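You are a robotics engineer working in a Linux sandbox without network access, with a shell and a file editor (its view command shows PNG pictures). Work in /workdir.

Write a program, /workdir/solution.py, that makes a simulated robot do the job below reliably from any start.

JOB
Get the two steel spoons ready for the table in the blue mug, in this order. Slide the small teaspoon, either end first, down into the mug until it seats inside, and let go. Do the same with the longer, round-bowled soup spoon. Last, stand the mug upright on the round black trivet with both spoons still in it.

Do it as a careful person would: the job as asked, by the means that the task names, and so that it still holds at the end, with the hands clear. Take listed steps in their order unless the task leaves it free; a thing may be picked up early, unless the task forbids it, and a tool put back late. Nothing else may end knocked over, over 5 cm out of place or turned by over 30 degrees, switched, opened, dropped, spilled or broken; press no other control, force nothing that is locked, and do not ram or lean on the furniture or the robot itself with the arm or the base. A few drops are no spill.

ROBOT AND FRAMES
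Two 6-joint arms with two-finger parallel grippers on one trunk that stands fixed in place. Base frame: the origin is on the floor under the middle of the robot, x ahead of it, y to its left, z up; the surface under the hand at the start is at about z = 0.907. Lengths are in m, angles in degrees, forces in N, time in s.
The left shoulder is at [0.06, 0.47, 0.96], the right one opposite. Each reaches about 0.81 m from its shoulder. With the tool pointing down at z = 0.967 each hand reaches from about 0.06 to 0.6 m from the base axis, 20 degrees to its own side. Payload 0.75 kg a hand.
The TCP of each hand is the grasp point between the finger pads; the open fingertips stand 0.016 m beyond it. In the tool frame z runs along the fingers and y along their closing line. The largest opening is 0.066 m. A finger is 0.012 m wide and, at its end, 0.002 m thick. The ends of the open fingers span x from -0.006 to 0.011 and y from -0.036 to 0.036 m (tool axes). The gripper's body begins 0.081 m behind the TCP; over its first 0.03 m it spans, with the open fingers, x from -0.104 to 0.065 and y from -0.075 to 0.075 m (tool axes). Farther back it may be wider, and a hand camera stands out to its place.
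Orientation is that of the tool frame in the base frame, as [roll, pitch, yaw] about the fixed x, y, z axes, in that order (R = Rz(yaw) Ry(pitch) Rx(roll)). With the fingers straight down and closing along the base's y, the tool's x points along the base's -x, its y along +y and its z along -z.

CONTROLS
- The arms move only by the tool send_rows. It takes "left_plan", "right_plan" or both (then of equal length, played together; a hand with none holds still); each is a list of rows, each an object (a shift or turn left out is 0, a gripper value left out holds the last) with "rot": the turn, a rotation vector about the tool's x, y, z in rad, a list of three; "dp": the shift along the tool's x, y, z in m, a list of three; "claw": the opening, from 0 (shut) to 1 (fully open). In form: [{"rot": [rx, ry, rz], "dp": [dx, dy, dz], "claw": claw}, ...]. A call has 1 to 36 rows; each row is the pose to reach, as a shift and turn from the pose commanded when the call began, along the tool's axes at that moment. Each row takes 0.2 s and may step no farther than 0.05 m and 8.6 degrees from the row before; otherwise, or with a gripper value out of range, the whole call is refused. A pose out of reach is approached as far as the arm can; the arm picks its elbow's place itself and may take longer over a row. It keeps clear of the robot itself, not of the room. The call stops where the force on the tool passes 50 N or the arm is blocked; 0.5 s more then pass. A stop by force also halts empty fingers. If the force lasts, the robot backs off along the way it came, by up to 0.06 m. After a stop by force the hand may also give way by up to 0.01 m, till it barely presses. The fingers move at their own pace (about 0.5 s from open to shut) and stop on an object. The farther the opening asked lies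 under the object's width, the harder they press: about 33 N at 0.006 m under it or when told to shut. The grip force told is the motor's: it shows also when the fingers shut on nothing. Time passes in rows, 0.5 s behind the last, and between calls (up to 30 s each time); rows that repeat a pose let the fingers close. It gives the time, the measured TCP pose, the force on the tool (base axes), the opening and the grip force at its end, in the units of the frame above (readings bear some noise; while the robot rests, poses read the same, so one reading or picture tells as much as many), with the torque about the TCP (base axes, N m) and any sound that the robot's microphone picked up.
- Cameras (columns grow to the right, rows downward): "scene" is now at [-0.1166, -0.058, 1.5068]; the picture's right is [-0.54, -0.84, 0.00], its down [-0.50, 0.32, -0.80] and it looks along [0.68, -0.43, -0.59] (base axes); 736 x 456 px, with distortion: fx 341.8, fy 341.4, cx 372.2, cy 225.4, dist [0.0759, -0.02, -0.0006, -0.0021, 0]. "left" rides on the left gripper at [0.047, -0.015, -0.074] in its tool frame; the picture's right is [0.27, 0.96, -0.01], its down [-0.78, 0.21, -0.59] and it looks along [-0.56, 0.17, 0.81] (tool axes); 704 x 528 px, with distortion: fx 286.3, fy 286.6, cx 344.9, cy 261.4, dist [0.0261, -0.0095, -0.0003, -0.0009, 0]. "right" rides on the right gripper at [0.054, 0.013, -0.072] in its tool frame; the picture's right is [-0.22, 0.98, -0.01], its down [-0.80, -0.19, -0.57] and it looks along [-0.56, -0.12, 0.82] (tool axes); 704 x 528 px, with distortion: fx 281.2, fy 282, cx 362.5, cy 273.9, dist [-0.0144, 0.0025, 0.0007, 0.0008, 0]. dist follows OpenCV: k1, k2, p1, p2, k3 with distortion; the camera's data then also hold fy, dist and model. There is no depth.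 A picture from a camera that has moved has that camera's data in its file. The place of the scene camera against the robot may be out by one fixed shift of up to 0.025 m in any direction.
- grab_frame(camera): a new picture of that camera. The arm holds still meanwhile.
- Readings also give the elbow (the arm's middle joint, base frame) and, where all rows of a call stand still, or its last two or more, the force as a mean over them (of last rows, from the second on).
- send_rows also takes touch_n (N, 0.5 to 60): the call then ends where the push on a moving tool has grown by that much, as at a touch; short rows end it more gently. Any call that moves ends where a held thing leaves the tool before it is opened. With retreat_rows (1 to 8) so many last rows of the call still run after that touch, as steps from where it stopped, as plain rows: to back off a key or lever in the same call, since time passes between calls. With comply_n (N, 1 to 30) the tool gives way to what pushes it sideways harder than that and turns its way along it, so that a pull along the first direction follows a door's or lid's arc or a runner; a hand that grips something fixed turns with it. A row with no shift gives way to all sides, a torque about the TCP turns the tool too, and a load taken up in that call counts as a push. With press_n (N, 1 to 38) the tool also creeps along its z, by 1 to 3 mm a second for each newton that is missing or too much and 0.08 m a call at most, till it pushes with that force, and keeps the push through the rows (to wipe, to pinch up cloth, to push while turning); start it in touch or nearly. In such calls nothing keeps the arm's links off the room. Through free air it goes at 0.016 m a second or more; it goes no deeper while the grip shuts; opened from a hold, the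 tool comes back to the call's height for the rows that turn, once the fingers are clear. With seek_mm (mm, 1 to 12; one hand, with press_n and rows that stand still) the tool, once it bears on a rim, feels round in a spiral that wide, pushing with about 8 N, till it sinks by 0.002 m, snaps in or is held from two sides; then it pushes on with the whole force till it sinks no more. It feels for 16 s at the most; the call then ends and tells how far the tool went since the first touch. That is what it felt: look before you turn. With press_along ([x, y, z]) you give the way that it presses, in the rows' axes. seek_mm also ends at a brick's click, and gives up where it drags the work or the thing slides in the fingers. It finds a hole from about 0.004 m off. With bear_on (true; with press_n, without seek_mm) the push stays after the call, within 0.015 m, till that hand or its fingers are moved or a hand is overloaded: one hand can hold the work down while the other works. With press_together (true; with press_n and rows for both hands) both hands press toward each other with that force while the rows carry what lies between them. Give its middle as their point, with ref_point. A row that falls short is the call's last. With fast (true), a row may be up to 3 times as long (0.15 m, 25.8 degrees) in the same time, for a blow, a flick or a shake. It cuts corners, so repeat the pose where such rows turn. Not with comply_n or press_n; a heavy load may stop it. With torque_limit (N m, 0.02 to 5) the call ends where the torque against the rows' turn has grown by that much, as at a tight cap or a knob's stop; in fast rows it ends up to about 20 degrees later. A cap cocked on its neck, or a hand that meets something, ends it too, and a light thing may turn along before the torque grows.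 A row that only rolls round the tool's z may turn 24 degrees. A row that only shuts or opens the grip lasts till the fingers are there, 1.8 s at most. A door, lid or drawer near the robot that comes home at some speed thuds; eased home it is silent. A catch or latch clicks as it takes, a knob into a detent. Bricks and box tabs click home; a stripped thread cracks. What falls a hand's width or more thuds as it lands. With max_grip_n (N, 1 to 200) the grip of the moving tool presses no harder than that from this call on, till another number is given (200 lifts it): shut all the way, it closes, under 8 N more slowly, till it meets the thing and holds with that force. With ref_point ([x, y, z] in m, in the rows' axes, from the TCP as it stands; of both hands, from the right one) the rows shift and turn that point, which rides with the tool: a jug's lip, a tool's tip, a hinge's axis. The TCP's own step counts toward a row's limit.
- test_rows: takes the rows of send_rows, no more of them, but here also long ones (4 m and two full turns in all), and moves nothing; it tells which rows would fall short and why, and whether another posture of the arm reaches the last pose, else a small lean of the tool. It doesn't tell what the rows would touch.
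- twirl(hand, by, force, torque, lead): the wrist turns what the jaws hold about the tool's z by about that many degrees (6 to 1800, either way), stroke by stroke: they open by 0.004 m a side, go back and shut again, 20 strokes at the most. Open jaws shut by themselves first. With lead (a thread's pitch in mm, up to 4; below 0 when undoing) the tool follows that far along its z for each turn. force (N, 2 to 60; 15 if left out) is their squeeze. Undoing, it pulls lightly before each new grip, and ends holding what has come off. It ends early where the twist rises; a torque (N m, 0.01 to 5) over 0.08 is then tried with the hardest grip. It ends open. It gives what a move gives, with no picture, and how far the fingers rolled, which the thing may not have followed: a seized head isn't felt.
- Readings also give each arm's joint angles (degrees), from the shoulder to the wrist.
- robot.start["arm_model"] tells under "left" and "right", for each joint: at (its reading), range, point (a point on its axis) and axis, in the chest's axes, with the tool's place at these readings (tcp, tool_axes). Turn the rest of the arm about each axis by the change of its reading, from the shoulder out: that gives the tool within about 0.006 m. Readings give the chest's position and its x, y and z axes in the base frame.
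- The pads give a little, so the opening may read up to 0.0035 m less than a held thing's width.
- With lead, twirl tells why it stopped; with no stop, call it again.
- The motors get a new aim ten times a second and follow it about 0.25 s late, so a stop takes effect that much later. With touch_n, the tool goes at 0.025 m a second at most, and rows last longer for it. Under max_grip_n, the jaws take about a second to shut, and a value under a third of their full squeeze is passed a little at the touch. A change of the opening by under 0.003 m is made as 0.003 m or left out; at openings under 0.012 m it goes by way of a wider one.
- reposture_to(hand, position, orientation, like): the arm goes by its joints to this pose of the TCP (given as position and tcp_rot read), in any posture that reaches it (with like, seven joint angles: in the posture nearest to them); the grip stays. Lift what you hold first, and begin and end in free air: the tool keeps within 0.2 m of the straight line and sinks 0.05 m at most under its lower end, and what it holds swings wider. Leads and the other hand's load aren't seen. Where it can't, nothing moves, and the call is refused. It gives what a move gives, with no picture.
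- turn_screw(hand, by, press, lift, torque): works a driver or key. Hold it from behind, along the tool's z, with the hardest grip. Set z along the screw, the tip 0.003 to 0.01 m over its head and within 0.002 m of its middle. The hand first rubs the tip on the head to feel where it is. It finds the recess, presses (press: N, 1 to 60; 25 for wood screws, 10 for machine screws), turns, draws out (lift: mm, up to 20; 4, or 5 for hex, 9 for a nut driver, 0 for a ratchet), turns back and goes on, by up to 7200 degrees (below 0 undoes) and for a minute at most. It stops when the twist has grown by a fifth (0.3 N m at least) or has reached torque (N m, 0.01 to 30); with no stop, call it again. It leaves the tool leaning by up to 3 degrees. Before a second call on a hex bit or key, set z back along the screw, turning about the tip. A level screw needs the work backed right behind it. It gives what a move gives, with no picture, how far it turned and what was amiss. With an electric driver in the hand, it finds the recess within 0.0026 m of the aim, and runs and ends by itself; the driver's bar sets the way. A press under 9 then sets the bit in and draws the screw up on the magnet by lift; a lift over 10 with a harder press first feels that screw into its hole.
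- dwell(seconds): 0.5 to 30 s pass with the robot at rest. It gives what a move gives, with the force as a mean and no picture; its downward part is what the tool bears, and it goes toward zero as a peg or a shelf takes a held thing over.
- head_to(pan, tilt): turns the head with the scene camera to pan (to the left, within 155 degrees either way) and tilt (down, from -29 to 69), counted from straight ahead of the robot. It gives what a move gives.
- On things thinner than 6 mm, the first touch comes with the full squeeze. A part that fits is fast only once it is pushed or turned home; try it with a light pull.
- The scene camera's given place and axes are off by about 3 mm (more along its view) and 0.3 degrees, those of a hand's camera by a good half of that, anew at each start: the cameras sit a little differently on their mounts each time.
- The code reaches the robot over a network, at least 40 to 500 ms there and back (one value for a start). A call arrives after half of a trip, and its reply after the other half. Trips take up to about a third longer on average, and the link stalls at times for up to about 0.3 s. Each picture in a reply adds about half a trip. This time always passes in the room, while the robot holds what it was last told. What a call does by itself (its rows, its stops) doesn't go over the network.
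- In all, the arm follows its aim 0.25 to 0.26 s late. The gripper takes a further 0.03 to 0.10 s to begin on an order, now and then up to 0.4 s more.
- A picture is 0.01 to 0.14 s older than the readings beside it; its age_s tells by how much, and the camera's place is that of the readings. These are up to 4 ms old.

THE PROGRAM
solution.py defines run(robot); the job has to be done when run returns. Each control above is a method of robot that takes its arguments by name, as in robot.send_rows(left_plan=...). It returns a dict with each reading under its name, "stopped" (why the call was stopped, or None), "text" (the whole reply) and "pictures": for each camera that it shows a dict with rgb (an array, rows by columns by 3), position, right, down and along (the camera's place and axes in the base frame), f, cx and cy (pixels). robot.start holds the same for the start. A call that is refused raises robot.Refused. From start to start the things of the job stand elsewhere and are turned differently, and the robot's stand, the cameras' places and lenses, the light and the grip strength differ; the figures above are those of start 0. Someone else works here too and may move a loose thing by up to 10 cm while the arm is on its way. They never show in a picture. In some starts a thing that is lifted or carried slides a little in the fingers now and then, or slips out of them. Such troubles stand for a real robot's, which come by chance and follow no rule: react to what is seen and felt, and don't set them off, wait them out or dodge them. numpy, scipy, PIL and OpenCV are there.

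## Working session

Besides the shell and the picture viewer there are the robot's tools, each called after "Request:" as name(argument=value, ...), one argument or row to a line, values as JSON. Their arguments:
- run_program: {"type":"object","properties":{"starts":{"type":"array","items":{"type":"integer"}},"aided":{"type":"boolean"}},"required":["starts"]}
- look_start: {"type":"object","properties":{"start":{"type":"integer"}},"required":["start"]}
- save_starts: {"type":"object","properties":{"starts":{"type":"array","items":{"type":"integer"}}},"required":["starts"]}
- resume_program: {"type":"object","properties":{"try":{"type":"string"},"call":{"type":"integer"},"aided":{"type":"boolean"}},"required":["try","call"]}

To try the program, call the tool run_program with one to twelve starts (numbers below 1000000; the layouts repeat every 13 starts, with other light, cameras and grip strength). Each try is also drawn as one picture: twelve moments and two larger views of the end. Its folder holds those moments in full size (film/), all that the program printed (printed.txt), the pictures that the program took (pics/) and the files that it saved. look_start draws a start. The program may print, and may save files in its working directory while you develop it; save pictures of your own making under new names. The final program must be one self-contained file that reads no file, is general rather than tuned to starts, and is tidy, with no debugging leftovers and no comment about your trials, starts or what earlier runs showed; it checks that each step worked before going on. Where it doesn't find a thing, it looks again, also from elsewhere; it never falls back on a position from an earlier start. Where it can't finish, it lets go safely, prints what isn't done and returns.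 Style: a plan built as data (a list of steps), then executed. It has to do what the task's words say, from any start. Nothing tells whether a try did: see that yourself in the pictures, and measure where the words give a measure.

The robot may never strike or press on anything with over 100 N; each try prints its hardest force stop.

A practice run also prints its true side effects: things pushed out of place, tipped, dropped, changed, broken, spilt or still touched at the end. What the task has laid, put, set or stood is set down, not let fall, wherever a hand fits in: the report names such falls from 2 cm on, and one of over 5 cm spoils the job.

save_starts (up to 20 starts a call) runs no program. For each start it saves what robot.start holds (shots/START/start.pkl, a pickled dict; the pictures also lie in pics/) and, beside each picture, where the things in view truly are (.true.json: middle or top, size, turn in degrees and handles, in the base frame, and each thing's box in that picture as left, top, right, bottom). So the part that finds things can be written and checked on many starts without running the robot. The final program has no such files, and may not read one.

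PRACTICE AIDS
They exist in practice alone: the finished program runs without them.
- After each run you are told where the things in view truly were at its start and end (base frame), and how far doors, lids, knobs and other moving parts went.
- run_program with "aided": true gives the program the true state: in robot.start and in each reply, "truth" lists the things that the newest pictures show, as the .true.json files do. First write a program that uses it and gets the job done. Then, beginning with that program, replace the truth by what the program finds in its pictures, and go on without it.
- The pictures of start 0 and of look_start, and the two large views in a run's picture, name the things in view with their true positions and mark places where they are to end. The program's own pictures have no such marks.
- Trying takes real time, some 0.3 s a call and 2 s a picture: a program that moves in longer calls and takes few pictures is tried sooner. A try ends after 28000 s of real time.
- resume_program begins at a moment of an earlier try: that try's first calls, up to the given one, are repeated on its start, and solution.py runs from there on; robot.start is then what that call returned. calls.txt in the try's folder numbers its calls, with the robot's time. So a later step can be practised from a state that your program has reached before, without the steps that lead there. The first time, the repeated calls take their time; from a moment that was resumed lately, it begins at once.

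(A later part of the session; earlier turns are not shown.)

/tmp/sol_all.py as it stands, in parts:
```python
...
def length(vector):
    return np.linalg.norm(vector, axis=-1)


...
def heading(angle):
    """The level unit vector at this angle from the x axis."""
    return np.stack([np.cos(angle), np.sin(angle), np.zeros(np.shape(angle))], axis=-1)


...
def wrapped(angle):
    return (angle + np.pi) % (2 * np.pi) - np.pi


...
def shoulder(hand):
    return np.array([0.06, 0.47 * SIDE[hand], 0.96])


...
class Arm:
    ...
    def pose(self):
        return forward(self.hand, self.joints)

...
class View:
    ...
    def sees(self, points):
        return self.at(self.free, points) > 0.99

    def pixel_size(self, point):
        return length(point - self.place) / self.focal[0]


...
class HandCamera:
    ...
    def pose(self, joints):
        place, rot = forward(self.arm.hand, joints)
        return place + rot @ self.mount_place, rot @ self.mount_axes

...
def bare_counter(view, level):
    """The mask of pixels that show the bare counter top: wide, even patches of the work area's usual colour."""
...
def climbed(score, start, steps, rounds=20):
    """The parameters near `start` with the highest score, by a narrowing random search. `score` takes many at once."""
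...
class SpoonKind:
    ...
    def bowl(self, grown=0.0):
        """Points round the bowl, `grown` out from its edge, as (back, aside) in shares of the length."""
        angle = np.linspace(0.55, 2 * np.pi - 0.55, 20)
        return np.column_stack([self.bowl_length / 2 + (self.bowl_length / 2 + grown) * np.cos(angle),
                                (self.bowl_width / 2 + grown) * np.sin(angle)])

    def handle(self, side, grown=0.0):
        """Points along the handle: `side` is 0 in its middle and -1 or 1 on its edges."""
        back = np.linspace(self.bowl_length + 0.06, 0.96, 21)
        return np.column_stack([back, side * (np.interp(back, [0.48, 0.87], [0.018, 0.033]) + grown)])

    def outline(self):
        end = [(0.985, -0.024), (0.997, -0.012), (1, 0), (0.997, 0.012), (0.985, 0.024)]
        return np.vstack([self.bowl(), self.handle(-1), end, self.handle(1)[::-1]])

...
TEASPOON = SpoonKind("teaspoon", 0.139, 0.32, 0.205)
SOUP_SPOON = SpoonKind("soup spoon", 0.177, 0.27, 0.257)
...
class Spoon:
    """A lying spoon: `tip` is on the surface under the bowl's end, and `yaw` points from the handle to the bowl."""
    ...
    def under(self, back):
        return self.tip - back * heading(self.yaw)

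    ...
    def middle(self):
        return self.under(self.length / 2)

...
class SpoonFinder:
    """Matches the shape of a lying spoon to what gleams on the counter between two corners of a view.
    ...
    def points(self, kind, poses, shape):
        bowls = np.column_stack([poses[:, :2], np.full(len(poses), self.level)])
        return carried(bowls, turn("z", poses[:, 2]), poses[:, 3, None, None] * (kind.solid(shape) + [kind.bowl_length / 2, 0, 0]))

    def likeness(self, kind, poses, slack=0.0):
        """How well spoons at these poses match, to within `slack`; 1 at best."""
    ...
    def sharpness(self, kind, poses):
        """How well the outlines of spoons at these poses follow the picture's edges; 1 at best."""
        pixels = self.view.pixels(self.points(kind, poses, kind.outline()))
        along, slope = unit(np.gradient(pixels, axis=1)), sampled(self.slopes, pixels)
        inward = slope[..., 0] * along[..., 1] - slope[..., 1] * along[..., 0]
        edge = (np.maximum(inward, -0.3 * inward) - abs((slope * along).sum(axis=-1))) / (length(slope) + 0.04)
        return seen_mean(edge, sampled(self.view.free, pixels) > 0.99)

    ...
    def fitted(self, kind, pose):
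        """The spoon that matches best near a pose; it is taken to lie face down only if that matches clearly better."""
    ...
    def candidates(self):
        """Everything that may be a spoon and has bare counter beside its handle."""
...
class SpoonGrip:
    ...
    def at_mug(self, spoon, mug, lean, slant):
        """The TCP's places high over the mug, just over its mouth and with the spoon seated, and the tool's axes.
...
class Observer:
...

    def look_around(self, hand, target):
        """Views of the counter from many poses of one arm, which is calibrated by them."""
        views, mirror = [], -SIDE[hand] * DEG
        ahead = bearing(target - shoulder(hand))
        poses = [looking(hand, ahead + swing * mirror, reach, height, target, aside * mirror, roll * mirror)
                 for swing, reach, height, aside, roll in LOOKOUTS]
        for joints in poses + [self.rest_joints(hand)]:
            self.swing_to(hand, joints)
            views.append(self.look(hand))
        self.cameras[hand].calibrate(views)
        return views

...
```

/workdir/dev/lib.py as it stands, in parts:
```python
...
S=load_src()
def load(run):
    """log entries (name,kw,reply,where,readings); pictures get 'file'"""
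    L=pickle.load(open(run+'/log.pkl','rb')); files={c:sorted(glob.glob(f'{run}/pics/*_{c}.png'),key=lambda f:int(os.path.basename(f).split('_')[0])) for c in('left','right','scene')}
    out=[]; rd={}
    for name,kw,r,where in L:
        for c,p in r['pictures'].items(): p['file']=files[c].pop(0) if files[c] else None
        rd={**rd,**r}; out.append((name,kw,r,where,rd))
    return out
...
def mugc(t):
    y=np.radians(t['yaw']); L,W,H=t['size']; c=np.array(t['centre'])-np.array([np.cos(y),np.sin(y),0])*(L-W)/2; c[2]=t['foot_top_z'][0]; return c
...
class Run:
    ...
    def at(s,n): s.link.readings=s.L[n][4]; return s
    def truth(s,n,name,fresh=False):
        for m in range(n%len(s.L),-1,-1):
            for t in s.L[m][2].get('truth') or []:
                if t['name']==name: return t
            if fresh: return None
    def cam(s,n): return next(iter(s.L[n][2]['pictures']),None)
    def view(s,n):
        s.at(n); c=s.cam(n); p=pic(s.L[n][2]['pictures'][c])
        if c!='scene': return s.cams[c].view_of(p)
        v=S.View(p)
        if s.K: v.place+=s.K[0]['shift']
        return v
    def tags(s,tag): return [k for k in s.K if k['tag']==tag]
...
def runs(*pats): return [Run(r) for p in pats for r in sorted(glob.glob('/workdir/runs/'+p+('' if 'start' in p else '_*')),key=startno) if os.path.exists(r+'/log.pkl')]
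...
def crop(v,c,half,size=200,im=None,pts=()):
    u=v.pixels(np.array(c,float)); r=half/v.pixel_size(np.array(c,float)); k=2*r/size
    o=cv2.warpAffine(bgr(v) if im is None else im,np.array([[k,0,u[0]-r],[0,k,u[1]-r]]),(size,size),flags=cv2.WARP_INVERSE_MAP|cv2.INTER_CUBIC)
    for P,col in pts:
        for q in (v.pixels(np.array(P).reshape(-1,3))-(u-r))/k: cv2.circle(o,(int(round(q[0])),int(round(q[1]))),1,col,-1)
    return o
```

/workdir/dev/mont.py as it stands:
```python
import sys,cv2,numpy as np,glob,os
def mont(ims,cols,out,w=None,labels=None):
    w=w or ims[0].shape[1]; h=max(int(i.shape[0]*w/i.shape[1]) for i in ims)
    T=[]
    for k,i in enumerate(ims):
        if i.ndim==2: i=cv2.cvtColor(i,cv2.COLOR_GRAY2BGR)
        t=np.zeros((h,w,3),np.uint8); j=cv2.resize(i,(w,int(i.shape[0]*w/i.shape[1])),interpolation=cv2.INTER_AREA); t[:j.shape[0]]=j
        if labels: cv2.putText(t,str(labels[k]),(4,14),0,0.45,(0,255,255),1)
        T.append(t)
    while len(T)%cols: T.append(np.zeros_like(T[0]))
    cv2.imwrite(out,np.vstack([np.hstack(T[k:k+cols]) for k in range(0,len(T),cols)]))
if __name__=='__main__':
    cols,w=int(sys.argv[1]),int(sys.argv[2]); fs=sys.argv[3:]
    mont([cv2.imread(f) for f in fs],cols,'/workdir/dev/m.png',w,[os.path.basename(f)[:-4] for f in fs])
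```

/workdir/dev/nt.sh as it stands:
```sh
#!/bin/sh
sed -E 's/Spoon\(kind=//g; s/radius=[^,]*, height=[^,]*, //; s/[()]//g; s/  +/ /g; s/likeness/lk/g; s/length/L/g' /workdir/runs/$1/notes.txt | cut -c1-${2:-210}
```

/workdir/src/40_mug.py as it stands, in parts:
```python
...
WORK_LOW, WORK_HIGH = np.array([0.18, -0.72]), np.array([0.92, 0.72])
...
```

```bash
cd /workdir/dev; cat > st2.py <<'E'
from lib import *
# every lowering into the mug: hand height over the planned seat (force, spoon tip over the mug's foot, elevation, shove)
for R in runs(*sys.argv[1:]):
    for k in R.tags('over'):
        sp,g,lean,sl=k['more']; h=g.hand; (hi,ov,se),rot=g.at_mug(sp,k['scene'].mug,lean,sl); a=k['n']
        n=a+1
        while R.L[n][0]=='grab_frame': n+=1
        ns=[]
        while 'lower_into' in R.L[n][3] and R.L[n][0]=='send_rows': ns.append(n); n+=1
        if not ns: continue
        m0=mugc(R.truth(a,'mug')); t=R.truth(a,sp.kind.name); p=R.at(a).arms[h].pose[0]
        el=np.radians(t['tilt']); d=np.cos(el)*S.heading(np.radians(t['yaw']))-np.sin(el)*S.UP; tip=np.array(t['centre'])+t['size'][0]/2*d
        out=f"{R.name[1:3]}.{R.name[9:]} {sp.kind.name[:3]} t{np.degrees(g.tilt):.0f} s{np.degrees(sl):.0f} l{np.degrees(lean):.0f} b{g.back*1000:.0f}/{S.length(tip-p)*1000:.0f} mugerr{np.round((k['scene'].mug.foot-m0)*1000).astype(int)}:"; first=next((n for n in ns if 'sink' in R.L[n][3]),ns[-1])
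        for n in ns:
            w=R.L[n][3]
            if n<first-2 or ('ease' in w and n<ns[-1]): continue
            t=R.truth(n,sp.kind.name); p=R.at(n).arms[h].pose[0]
            tip=t['centre'][2]-t['size'][0]/2*abs(np.sin(np.radians(t['tilt'])))-m0[2]
            out+=f" {(p[2]-se[2])*1000:.0f}({R.L[n][4][h+'_contact_force'][2]:.0f},{tip*1000:.0f},{t['tilt']},{S.length(mugc(R.truth(n,'mug'))-m0)*1000:.0f})"
        print(out)
E
python3 st2.py 030_start57 030_start56; ./nt.sh 030_start52 170 | grep -v "watch\|in hand"
```

```text
30.57 tea t10 s8 l-30 b104/99 mugerr[-4 -4 -1]: 30(6,44,85,0) 12(6,25,85,0) 8(5,22,85,0) 4(5,17,85,0) 1(5,14,85,0) -3(5,10,85,0) -6(5,8,85,0) -6(7,8,85,0) -6(8,8,85,0) -6(8,7,84,2) -6(-1,7,82,6)
30.57 sou t10 s22 l70 b115/114 mugerr[-10  -7  -5]: 31(5,33,70,1) 12(7,16,69,4) 9(6,12,69,5) 5(5,9,69,5) 2(8,6,69,7) 2(7,6,69,6) 1(6,5,68,8) -0(8,5,67,9) -3(8,5,64,14) -7(8,4,61,22) -9(-0,4,59,27)
30.57 sou t20 s22 l70 b111/117 mugerr[-9 -6 -5]: 28(2,24,73,0) 16(4,12,74,1) 15(2,11,74,2) 13(2,9,74,3) 12(6,7,74,3) 9(7,5,74,3) 9(8,5,74,3) 7(8,5,71,7) 6(6,4,71,8) 1(4,4,66,18) -2(11,-2,102,31) -3(12,-2,102,31) -3(12,-2,102,31) -3(13,-2,102,31) -3(-1,-3,101,33)
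30.57 sou t20 s22 l70 b123/125 mugerr[-9 -6 -6]: 27(3,26,72,0) 12(2,10,73,0) 11(-5,9,73,0) 11(5,10,73,0) 12(5,11,73,0) 9(6,8,73,0) 7(5,6,72,0) 7(4,6,72,0) 3(0,5,68,6) 1(9,6,66,8) -5(6,5,61,20) -8(8,6,58,22) -9(1,6,57,25)
30.57 sou t0 s22 l70 b96/114 mugerr[-9 -5 -6]: 23(6,6,70,10) 10(8,4,59,33) 7(9,4,57,36) 6(12,4,56,36) 6(13,4,56,36) 6(12,4,56,36) 6(5,5,55,38)
30.57 sou t20 s22 l60 b110/133 mugerr[-9 -5 -6]: 31(6,9,74,5) 17(8,4,66,25) 15(2,4,64,31) 13(3,4,62,34) 12(10,5,61,34) 12(14,4,61,34) 10(1,7,58,40)
30.57 sou t20 s22 l60 b107/112 mugerr[-7 -3 -8]: 29(7,20,98,13) 11(8,3,99,15) 10(10,2,100,18) 7(10,-0,100,23) 4(9,-2,99,28) 1(9,-4,99,30) 1(13,-4,99,30) 1(16,-4,99,30) 1(1,-4,99,32)
30.56 tea t30 s8 l-40 b93/100 mugerr[-6  2 -1]: 28(3,34,82,0) 16(4,22,83,0) 16(-0,22,83,0) 12(1,18,82,0) 11(5,16,82,0) 9(6,15,82,0) 4(2,10,82,0) 1(6,7,82,0) 1(7,7,82,1) 1(8,7,82,1) 0(10,7,80,3) -3(7,7,74,16) -6(10,7,68,24) -7(0,7,68,25)
30.56 tea t30 s15 l-90 b84/90 mugerr[-6  2 -1]: 24(2,30,79,0) 18(5,24,79,0) 17(-1,22,79,0) 12(-6,18,78,0) 13(4,19,79,0) 12(6,18,79,0) 7(6,13,79,0) 3(3,9,79,0) 2(6,8,79,0) 1(9,7,76,3) -4(11,7,68,16) -4(12,7,68,16) -4(6,8,67,16) -4(6,8,67,17) -5(1,7,66,16)
30.56 sou t10 s15 l-20 b111/111 mugerr[-5 -2  2]: 24(6,34,74,0) 9(4,19,74,0) 4(5,14,74,0) -1(6,9,74,0) -3(6,6,74,0) -5(7,6,73,1) -9(7,6,67,1) -10(-1,6,67,2)
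0 STEP find the mug, the trivet and both spoons
69 observe Mugfoot=[ 0.383, -0.192, 0.907], handle=2.268 [ 0.565 -0.475 0.925] [teaspoon, tip=[ 0.518 , -0.161, 0.907], yaw=1.816, L=0.131, lk=0.837, soup, tip=[ 0.332, -
69 STEP seat the teaspoon in the mug
69 grip 0.477 SpoonGriphand='right', back=0.088, tilt=0.523, roll=0.0, skew=0.0
71 refit teaspoon, tip=[ 0.521 , -0.161, 0.907], yaw=1.811, L=0.131, lk=0.572
74 refit teaspoon, tip=[ 0.521, -0.164, 0.907], yaw=1.811, L=0.131, lk=0.489
83 level -0.003
84 last teaspoon, tip=[ 0.521 , -0.158, 0.904], yaw=1.802, L=0.131, lk=0.383
87 insertion 0.015 -29.999 22.0
112 seated [-0.000 -0.000 -0.003]
125 observe Mugfoot=[ 0.373, -0.193, 0.907], handle=2.181 [ 0.565 -0.475 0.925] []
125 handle 0.647 -32.000
125 STEP find the mug, the trivet and both spoons
194 observe Mugfoot=[ 0.374, -0.193, 0.909], handle=2.181 [ 0.562 -0.477 0.927] []
194 STEP find the mug, the trivet and both spoons
263 observe Mugfoot=[ 0.374, -0.193, 0.908 ], handle=2.181 [ 0.565 -0.476 0.926 ] []
263 STEP find the mug, the trivet and both spoons
332 observe Mugfoot=[ 0.374, -0.193, 0.908], handle=2.181 [ 0.565 -0.476 0.926] []
332 STEP find the mug, the trivet and both spoons
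401 observe Mugfoot=[ 0.374, -0.193, 0.908], handle=2.181 [ 0.565 -0.475 0.926] []
401 STEP find the mug, the trivet and both spoons
470 observe Mugfoot=[ 0.375, -0.194 , 0.906], handle=2.181 [ 0.566 -0.477 0.924] []
```

```bash
cd /workdir/dev; ./nt.sh 030_start52 400 | sed -n 2p; cat > t_x.py <<'E'
from lib import *
R=Run('030_start52'); t=R.truth(0,'soup spoon'); print(t); ims=[]
ns=[n for n in range(0,195) if R.L[n][0]=='grab_frame' and ('look_around' in R.L[n][3] and n>125 or 'observe' in R.L[n][3])]
for n in ns:
    v=R.view(n); c=np.array(t['centre'])
    if not v.sees(c[None])[0]: continue
    F=S.SpoonFinder(v,0.907,S.WORK_LOW,S.WORK_HIGH,0.0018)
    C=[s for s in F.candidates() if S.length(s.middle[:2]-c[:2])<0.06]
    y=np.radians(t['yaw']); L=t['size'][0]; b=c+S.heading(y)*L*(0.5-0.135)
    f=F.fitted(S.SOUP_SPOON,np.r_[b[:2],y,L])
    print(n,R.cam(n),[(s.kind.name[:3],round(s.likeness,2),round(s.length,3)) for s in C],'direct',round(f.likeness,2),round(f.length,3))
    im=crop(v,c,0.13,240); cv2.putText(im,str(n),(3,14),0,0.5,(0,255,255)); ims.append(im)
mont(ims,5,'/tmp/m.png')
E
python3 t_x.py | sed 's/np.float64//g'
```

```text
69 observe Mugfoot=[ 0.383, -0.192, 0.907], handle=2.268 [ 0.565 -0.475 0.925] [teaspoon, tip=[ 0.518 , -0.161, 0.907], yaw=1.816, L=0.131, lk=0.837, soup, tip=[ 0.332, -0.346, 0.907], yaw=1.443, L=0.166, lk=0.618]
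{'name': 'soup spoon', 'centre': [0.324, -0.431, 0.916], 'size': [0.17, 0.043, 0.018], 'yaw': 81.0, 'tilt': 0, 'foot_top_z': [0.907, 0.924], 'handles': [[0.32, -0.454, 0.915]]}
67 scene [('tea', (0.45), (0.153)), ('sou', (0.58), (0.167))] direct 0.58 0.167
69 left [] direct 0.59 0.162
123 scene [('tea', (0.45), (0.153)), ('tea', (0.37), (0.126)), ('sou', (0.58), (0.168))] direct 0.58 0.167
125 left [] direct 0.58 0.159
135 left [] direct 0.55 0.16
153 left [] direct 0.51 0.163
159 left [] direct 0.61 0.159
165 right [] direct 0.33 0.183
183 right [('tea', (0.56), (0.148)), ('tea', (0.38), (0.136)), ('sou', (0.55), (0.16))] direct 0.56 0.159
192 scene [('tea', (0.38), (0.143)), ('tea', (0.23), (0.13)), ('sou', (0.55), (0.168))] direct 0.55 0.169
194 left [] direct 0.62 0.167
```

View /tmp/m.png

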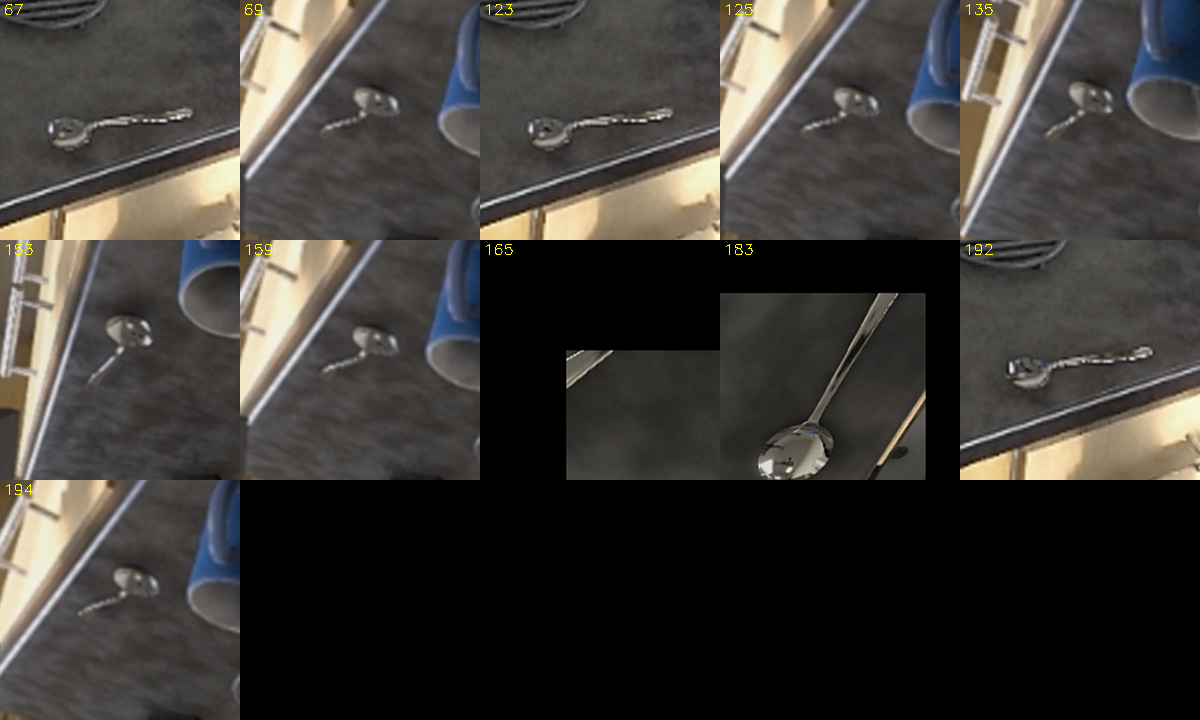

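```bash
cd /workdir/dev; cat > cand.py <<'E'
from lib import *
# all spoon candidates of all distinct observations, with truth labels, cached
cv2.setNumThreads(1)
out=[]
for R in runs(*sys.argv[2:]):
    seen=set()
    for k in R.tags('observe'):
        n=k['n']; T={x.name:R.truth(n,x.name) for x in S.SPOONS}; key=tuple(np.round(np.array([t['centre'] for t in T.values()]).ravel()*50))
        if key in seen: continue
        seen.add(key)
        for h,a in R.arms.items(): a.offsets=k['offsets'][h]
        C=[]
        for m in range(n-2,n+1):
            F=S.SpoonFinder(R.view(m),k['scene'].level,S.WORK_LOW,S.WORK_HIGH,0.0018)
            for s in F.candidates():
                on=next((nm for nm,t in T.items() if (t['tilt']<35 or t['tilt']>150) and S.length(s.middle[:2]-t['centre'][:2])<0.05),None)
                ok=on==s.kind.name and abs(S.wrapped(s.yaw-np.radians(T[on]['yaw'])))<0.2 and S.length(s.middle[:2]-T[on]['centre'][:2])<0.025
                C.append(dict(m=m,cam=R.cam(m),kind=s.kind.name,down=s.kind.face_down,tip=s.tip,yaw=s.yaw,L=s.length,lk=s.likeness,on=on,ok=ok))
        out.append(dict(run=R.name,n=n,level=k['scene'].level,offsets=k['offsets'],T=T,C=C))
pickle.dump(out,open(f'/tmp/cand_{sys.argv[1]}.pkl','wb'))
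E
export OMP_NUM_THREADS=1; time (python3 cand.py a 018 019 020 021 & python3 cand.py b 028 029 030; wait)
cat > t_x.py <<'E'
from lib import *
D=sum((pickle.load(open(f'/tmp/cand_{x}.pkl','rb')) for x in 'ab'),[])
tr=[];fa=[]
for o in D:
    for nm,t in o['T'].items():
        if t['tilt']<35 or t['tilt']>150: tr.append((max([c['lk'] for c in o['C'] if c['ok'] and c['kind']==nm],default=0),o['run'],o['n'],nm))
    f=[c for c in o['C'] if not c['on']]
    if f: c=max(f,key=lambda c:c['lk']); fa.append((c['lk'],o['run'],c['m'],c['kind'],c['tip'].round(2)))
print(len(D),len(tr),len(fa)); print(np.array(sorted(t[0] for t in tr)[:30]).round(2)); print(np.array(sorted((t[0] for t in fa),reverse=True)[:40]).round(2))
E
python3 t_x.py
```

```text
258 258 258
[0.54 0.56 0.58 0.58 0.64 0.64 0.65 0.68 0.68 0.68 0.68 0.68 0.68 0.69 0.69 0.69 0.69 0.69 0.7  0.7  0.7  0.71 0.71 0.71 0.71 0.71 0.71 0.71 0.71 0.71]
[0.7  0.63 0.63 0.62 0.62 0.62 0.62 0.62 0.62 0.61 0.61 0.61 0.61 0.61 0.61 0.6  0.59 0.58 0.58 0.58 0.58 0.58 0.58 0.58 0.58 0.57 0.57 0.57 0.57 0.56 0.56 0.56 0.56 0.56 0.56 0.56 0.56 0.56 0.56
 0.55]
real	4m55.971s
user	9m0.112s
sys	0m9.714s
```

```bash
cd /workdir/dev; cat > t_x.py <<'E'
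from lib import *
D=sum((pickle.load(open(f'/tmp/cand_{x}.pkl','rb')) for x in 'ab'),[])
RR={}
def view(o,m):
    R=RR.get(o['run']) or RR.setdefault(o['run'],Run(o['run']))
    for h,a in R.arms.items(): a.offsets=o['offsets'][h]
    return R.view(m)
def show(o,c):
    v=view(o,c['m']); kind=S.TEASPOON if c['kind']=='teaspoon' else S.SOUP_SPOON; s=S.Spoon(kind,c['tip'],c['yaw'],c['L'])
    im=crop(v,s.middle,0.13,170,pts=[([s.tip,s.under(s.length)],(0,0,255))]); cv2.putText(im,f"{o['run'][9:]} {c['cam'][0]} {c['kind'][:3]} {c['lk']:.2f}",(3,12),0,0.4,(0,255,255)); return im
fa=[];seen=set();tr=[]
for c,o in sorted(((c,o) for o in D for c in o['C'] if not c['on']),key=lambda x:-x[0]['lk']):
    key=(o['run'],tuple(np.round(c['tip'][:2]*8)))
    if key not in seen and len(fa)<14: fa.append(show(o,c)); seen.add(key)
for o in D:
    for nm in o['T']:
        C=[c for c in o['C'] if c['ok'] and c['kind']==nm]
        if C: tr.append((max(C,key=lambda c:c['lk']),o))
tr.sort(key=lambda x:x[0]['lk'])
mont(fa+[show(o,c) for c,o in tr[:7]],7,'/tmp/m.png')
E
python3 t_x.py
```

```text
(no output)
```

View /tmp/m.png

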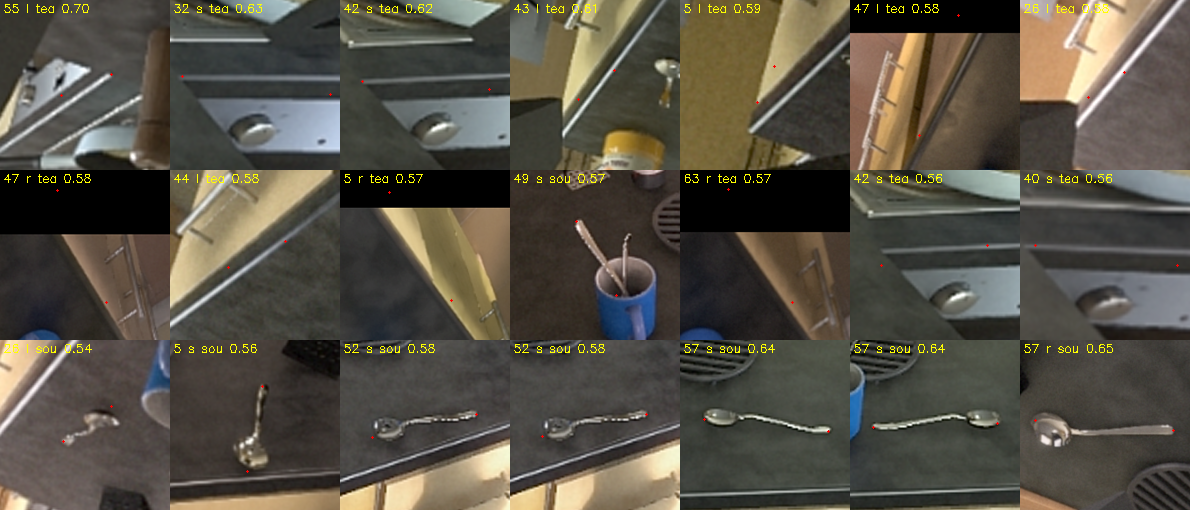

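```bash
cd /workdir/dev; cat > feat.py <<'E'
from lib import *
from sol import *
cv2.setNumThreads(1)
D=pickle.load(open(f'/tmp/cand_{sys.argv[1]}.pkl','rb')); R=None
for o in D:
    if not R or R.name!=o['run']: R=Run(o['run'])
    for h,a in R.arms.items(): a.offsets=o['offsets'][h]
    F={m:SpoonFinder(R.view(m),o['level'],WORK_LOW,WORK_HIGH,0.0018) for m in range(o['n']-2,o['n']+1)}
    B={m:f.view.at(bare_counter(f.view,o['level']),f.top.points) for m,f in F.items()}
    for c in o['C']:
        if c['lk']<0.4: continue
        kind=replace(TEASPOON if c['kind']=='teaspoon' else SOUP_SPOON,face_down=c['down']); s=Spoon(kind,c['tip'],c['yaw'],c['L']); f=F[c['m']]
        pose=np.r_[s.under(s.length*kind.bowl_length/2)[:2],s.yaw,s.length]; P=pose[None]
        c['sh0']=f.sharpness(kind,P)[0]
        c['sh']=climbed(lambda p:f.sharpness(kind,p),pose,[0.002,0.002,0.02,0.002],6)[1]
        sides=[f.top.at(B[c['m']],f.points(kind,P,kind.handle(sd,0.13))).mean() for sd in(-1,1)]
        c['bmin']=min(sides); c['bmean']=np.mean(sides); c['bbowl']=f.top.at(B[c['m']],f.points(kind,P,kind.bowl(0.12))).mean()
        c['seen']=f.view.sees(f.points(kind,P,kind.outline())).mean()
        d=f.view.place-s.middle; c['res']=f.view.pixel_size(s.middle)*length(d)/d[2]*1000
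        oth=[]
        for m,g in F.items():
            if m!=c['m'] and g.view.sees(g.points(kind,P,kind.outline())).mean()>0.8: oth.append(climbed(lambda p:g.likeness(kind,p)-0.02*(((p-pose)[:,:2]/0.01)**2).sum(axis=1),pose,[0.008,0.008,0.02,0],6)[1])
        c['oth']=oth
pickle.dump(D,open(f'/tmp/feat_{sys.argv[1]}.pkl','wb'))
E
export OMP_NUM_THREADS=1; time (python3 feat.py a & python3 feat.py b; wait)
cat > t_x.py <<'E'
from lib import *
D=sum((pickle.load(open(f'/tmp/feat_{x}.pkl','rb')) for x in 'ab'),[])
def rep(name,sc):
    tr=[];fa=[]
    for o in D:
        C=[c for c in o['C'] if 'sh' in c]
        for nm,t in o['T'].items():
            if t['tilt']<35 or t['tilt']>150: tr.append(max([sc(c) for c in C if c['ok'] and c['kind']==nm],default=0))
        fa.append(max([sc(c) for c in C if not c['on']],default=0))
    print(name.ljust(22),np.sort(tr)[[0,1,2,4,8,16,128]].round(2),np.sort(fa)[::-1][[0,1,2,4,8,16,128]].round(2))
rep('lk',lambda c:c['lk']); rep('sh0',lambda c:c['sh0']); rep('sh',lambda c:c['sh'])
rep('lk+sh',lambda c:c['lk']+c['sh']); rep('lk+sh0',lambda c:c['lk']+c['sh0']); rep('lk+.3bbowl',lambda c:c['lk']+.3*c['bbowl']); rep('lk+.3bmin',lambda c:c['lk']+.3*c['bmin'])
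rep('lk+.2(bb+bmin)',lambda c:c['lk']+.2*(c['bbowl']+c['bmin'])); rep('lk+.4min(bb,bmin)',lambda c:c['lk']+.4*min(c['bbowl'],c['bmin']))
rep('lk+sh+.2(bb+bmin)',lambda c:c['lk']+c['sh']+.2*(c['bbowl']+c['bmin']))
rep('lk+.5maxoth',lambda c:c['lk']+.5*max(c['oth'],default=0.35)); rep('lk+maxoth',lambda c:c['lk']+max(c['oth'],default=0.35)); rep('lk+meanoth',lambda c:c['lk']+np.mean(c['oth'] or [0.35]))
rep('all',lambda c:c['lk']+.5*max(c['oth'],default=0.35)+c['sh']+.2*(c['bbowl']+c['bmin']))
E
python3 t_x.py
```

```text
lk                     [0.54 0.56 0.58 0.64 0.68 0.69 0.79] [0.7  0.63 0.63 0.62 0.62 0.59 0.49]
sh0                    [-0.05 -0.05  0.01  0.04  0.06  0.09  0.14] [0.14 0.13 0.13 0.12 0.12 0.1  0.03]
sh                     [0.09 0.11 0.2  0.21 0.22 0.23 0.29] [0.52 0.5  0.5  0.49 0.47 0.46 0.27]
lk+sh                  [0.65 0.65 0.79 0.88 0.92 0.94 1.07] [1.1  1.1  1.1  1.02 1.   0.97 0.75]
lk+sh0                 [0.49 0.51 0.59 0.72 0.74 0.79 0.93] [0.75 0.74 0.74 0.73 0.7  0.65 0.51]
lk+.3bbowl             [0.76 0.78 0.78 0.83 0.88 0.91 1.08] [0.84 0.78 0.77 0.76 0.75 0.71 0.59]
lk+.3bmin              [0.58 0.58 0.73 0.83 0.86 0.95 1.09] [0.86 0.85 0.84 0.82 0.78 0.74 0.51]
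lk+.2(bb+bmin)         [0.71 0.71 0.86 0.9  0.98 1.04 1.17] [0.9  0.88 0.87 0.85 0.81 0.74 0.57]
lk+.4min(bb,bmin)      [0.58 0.58 0.73 0.83 0.89 0.96 1.16] [0.85 0.84 0.84 0.81 0.75 0.67 0.51]
lk+sh+.2(bb+bmin)      [0.93 0.93 0.99 1.15 1.23 1.3  1.45] [1.17 1.17 1.16 1.11 1.1  1.04 0.83]
lk+.5maxoth            [0.71 0.71 0.85 0.86 0.91 0.95 1.12] [0.99 0.9  0.86 0.85 0.81 0.79 0.62]
lk+maxoth              [0.86 0.87 1.01 1.09 1.14 1.17 1.47] [1.28 1.21 1.12 1.09 1.08 1.01 0.79]
lk+meanoth             [0.86 0.87 0.95 1.01 1.09 1.15 1.42] [1.28 1.21 1.12 1.09 1.08 1.01 0.76]
all                    [1.14 1.19 1.21 1.41 1.49 1.53 1.78] [1.27 1.27 1.26 1.26 1.24 1.18 0.95]
real	1m34.165s
user	2m55.642s
sys	0m3.811s
```

```bash
cd /workdir/dev; sed -i '/^rep(/d' t_x.py; cat >> t_x.py <<'E'
rep('lk',lambda c:c['lk'])
for w in(0.1,0.15): 
    rep(f'{w}(bb+bmin)',lambda c:c['lk']+w*(c['bbowl']+c['bmin']-2))
    rep(f'{w}(bb+bmean)',lambda c:c['lk']+w*(c['bbowl']+c['bmean']-2))
    rep(f'{w}(bb+bmean)-res',lambda c:c['lk']+w*(c['bbowl']+c['bmean']-2)-0.02*max(c['res']-4,0))
far=lambda c:min(S.length((c['tip']-c['L']/2*S.heading(c['yaw'])-S.shoulder(h))[:2]) for h in S.SIDE)
F=sorted(((c['lk']+.12*(c['bbowl']+c['bmean']-2),o['run'],c) for o in D for c in o['C'] if 'sh' in c and not c['on']),key=lambda x:-x[0])
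for s,r,c in F[:12]: print(round(s,2),r,c['cam'],c['kind'][:3],c['tip'].round(2),round(far(c),2),round(c['res'],1),round(c['seen'],2))
E
python3 t_x.py
```

```text
lk                     [0.54 0.56 0.58 0.64 0.68 0.69 0.79] [0.7  0.63 0.63 0.62 0.62 0.59 0.49]
0.1(bb+bmin)           [0.45 0.45 0.53 0.6  0.63 0.67 0.78] [0.52 0.51 0.51 0.5  0.47 0.44 0.33]
0.1(bb+bmean)          [0.49 0.49 0.53 0.62 0.65 0.67 0.78] [0.56 0.53 0.53 0.51 0.49 0.48 0.37]
0.1(bb+bmean)-res      [0.45 0.49 0.49 0.62 0.65 0.67 0.78] [0.52 0.51 0.51 0.49 0.45 0.44 0.35]
0.15(bb+bmin)          [0.38 0.38 0.51 0.53 0.6  0.65 0.78] [0.51 0.49 0.49 0.46 0.43 0.38 0.26]
0.15(bb+bmean)         [0.44 0.45 0.51 0.6  0.63 0.65 0.78] [0.52 0.51 0.49 0.49 0.45 0.43 0.32]
0.15(bb+bmean)-res     [0.44 0.44 0.45 0.6  0.63 0.65 0.77] [0.51 0.49 0.49 0.46 0.42 0.39 0.3 ]
0.53 029_start55 left tea [ 0.62 -0.75  0.9 ] 0.6 11.7 0.82
0.53 021_start39 scene tea [ 0.61 -0.29  0.91] 0.53 4.6 1.0
0.52 029_start53 scene tea [0.66 0.18 0.91] 0.62 4.9 1.0
0.5 020_start26 right tea [ 0.48 -0.15  0.9 ] 0.59 3.2 1.0
0.5 021_start40 scene tea [0.65 0.15 0.92] 0.62 5.2 1.0
0.49 029_start49 scene sou [0.43 0.04 0.92] 0.6 3.7 1.0
0.47 020_start31 right tea [0.73 0.12 0.91] 0.72 5.6 1.0
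0.47 029_start53 scene sou [0.48 0.11 0.91] 0.6 4.7 1.0
0.47 018_start6 scene sou [0.45 0.12 0.9 ] 0.57 4.7 1.0
0.47 020_start32 scene tea [ 0.62 -0.74  0.9 ] 0.6 7.7 1.0
0.47 028_start43 left tea [ 0.23 -0.52  0.91] 0.19 7.3 0.82
0.47 028_start43 left tea [ 0.23 -0.52  0.91] 0.19 7.3 0.82
```

```bash
cd /workdir; ls; ls src dev; wc -l src/*; cat build.sh
```

```text
build.sh
dev
old
pics
runs
shots
solution.py
src
start0
dev:
acc.py
ba.py
cand.py
chk.py
chk2.py
dr.py
ed.py
eo.py
ev.py
exp1.py
exp2.py
exp3.py
exp4.py
exp5.py
exp6.py
exp_base.py
feat.py
fin.py
fit2.py
fit3.py
gr.py
ih.py
jm.py
kin.py
lag.py
learn.py
lib.py
m.png
m0.png
m1.png
m2.png
mc.py
mf.py
mf2.py
mont.py
nt.sh
plot.py
rec.py
se.py
sk.py
sk2.py
st.py
st2.py
t1.py
t_cal.py
t_cnt.py
t_far.py
t_fit.py
t_flat.py
t_gl.py
t_ih.py
t_ins.py
t_lean.py
t_mh.py
t_mug.py
t_obs.py
t_plan.py
t_sag.py
t_sl.py
t_st.py
t_tri.py
t_x.py
tq.py
tr.py

src:
00_head.py
10_kin.py
20_arm.py
30_view.py
40_mug.py
45_counter.py
50_flat.py
60_plan.py
70_job.py
80_act.py
90_run.py
   21 src/00_head.py
  106 src/10_kin.py
  149 src/20_arm.py
  162 src/30_view.py
  169 src/40_mug.py
   53 src/45_counter.py
  277 src/50_flat.py
  318 src/60_plan.py
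  193 src/70_job.py
  283 src/80_act.py
   44 src/90_run.py
 1775 total
#!/bin/sh
cd /workdir
if [ "$1" = final ]; then cat src/*.py | grep -v '#DEV$' > solution.py; else cat src/*.py dev/rec.py > solution.py; fi
python3 -m py_compile solution.py && wc -l solution.py; rm -rf __pycache__
```

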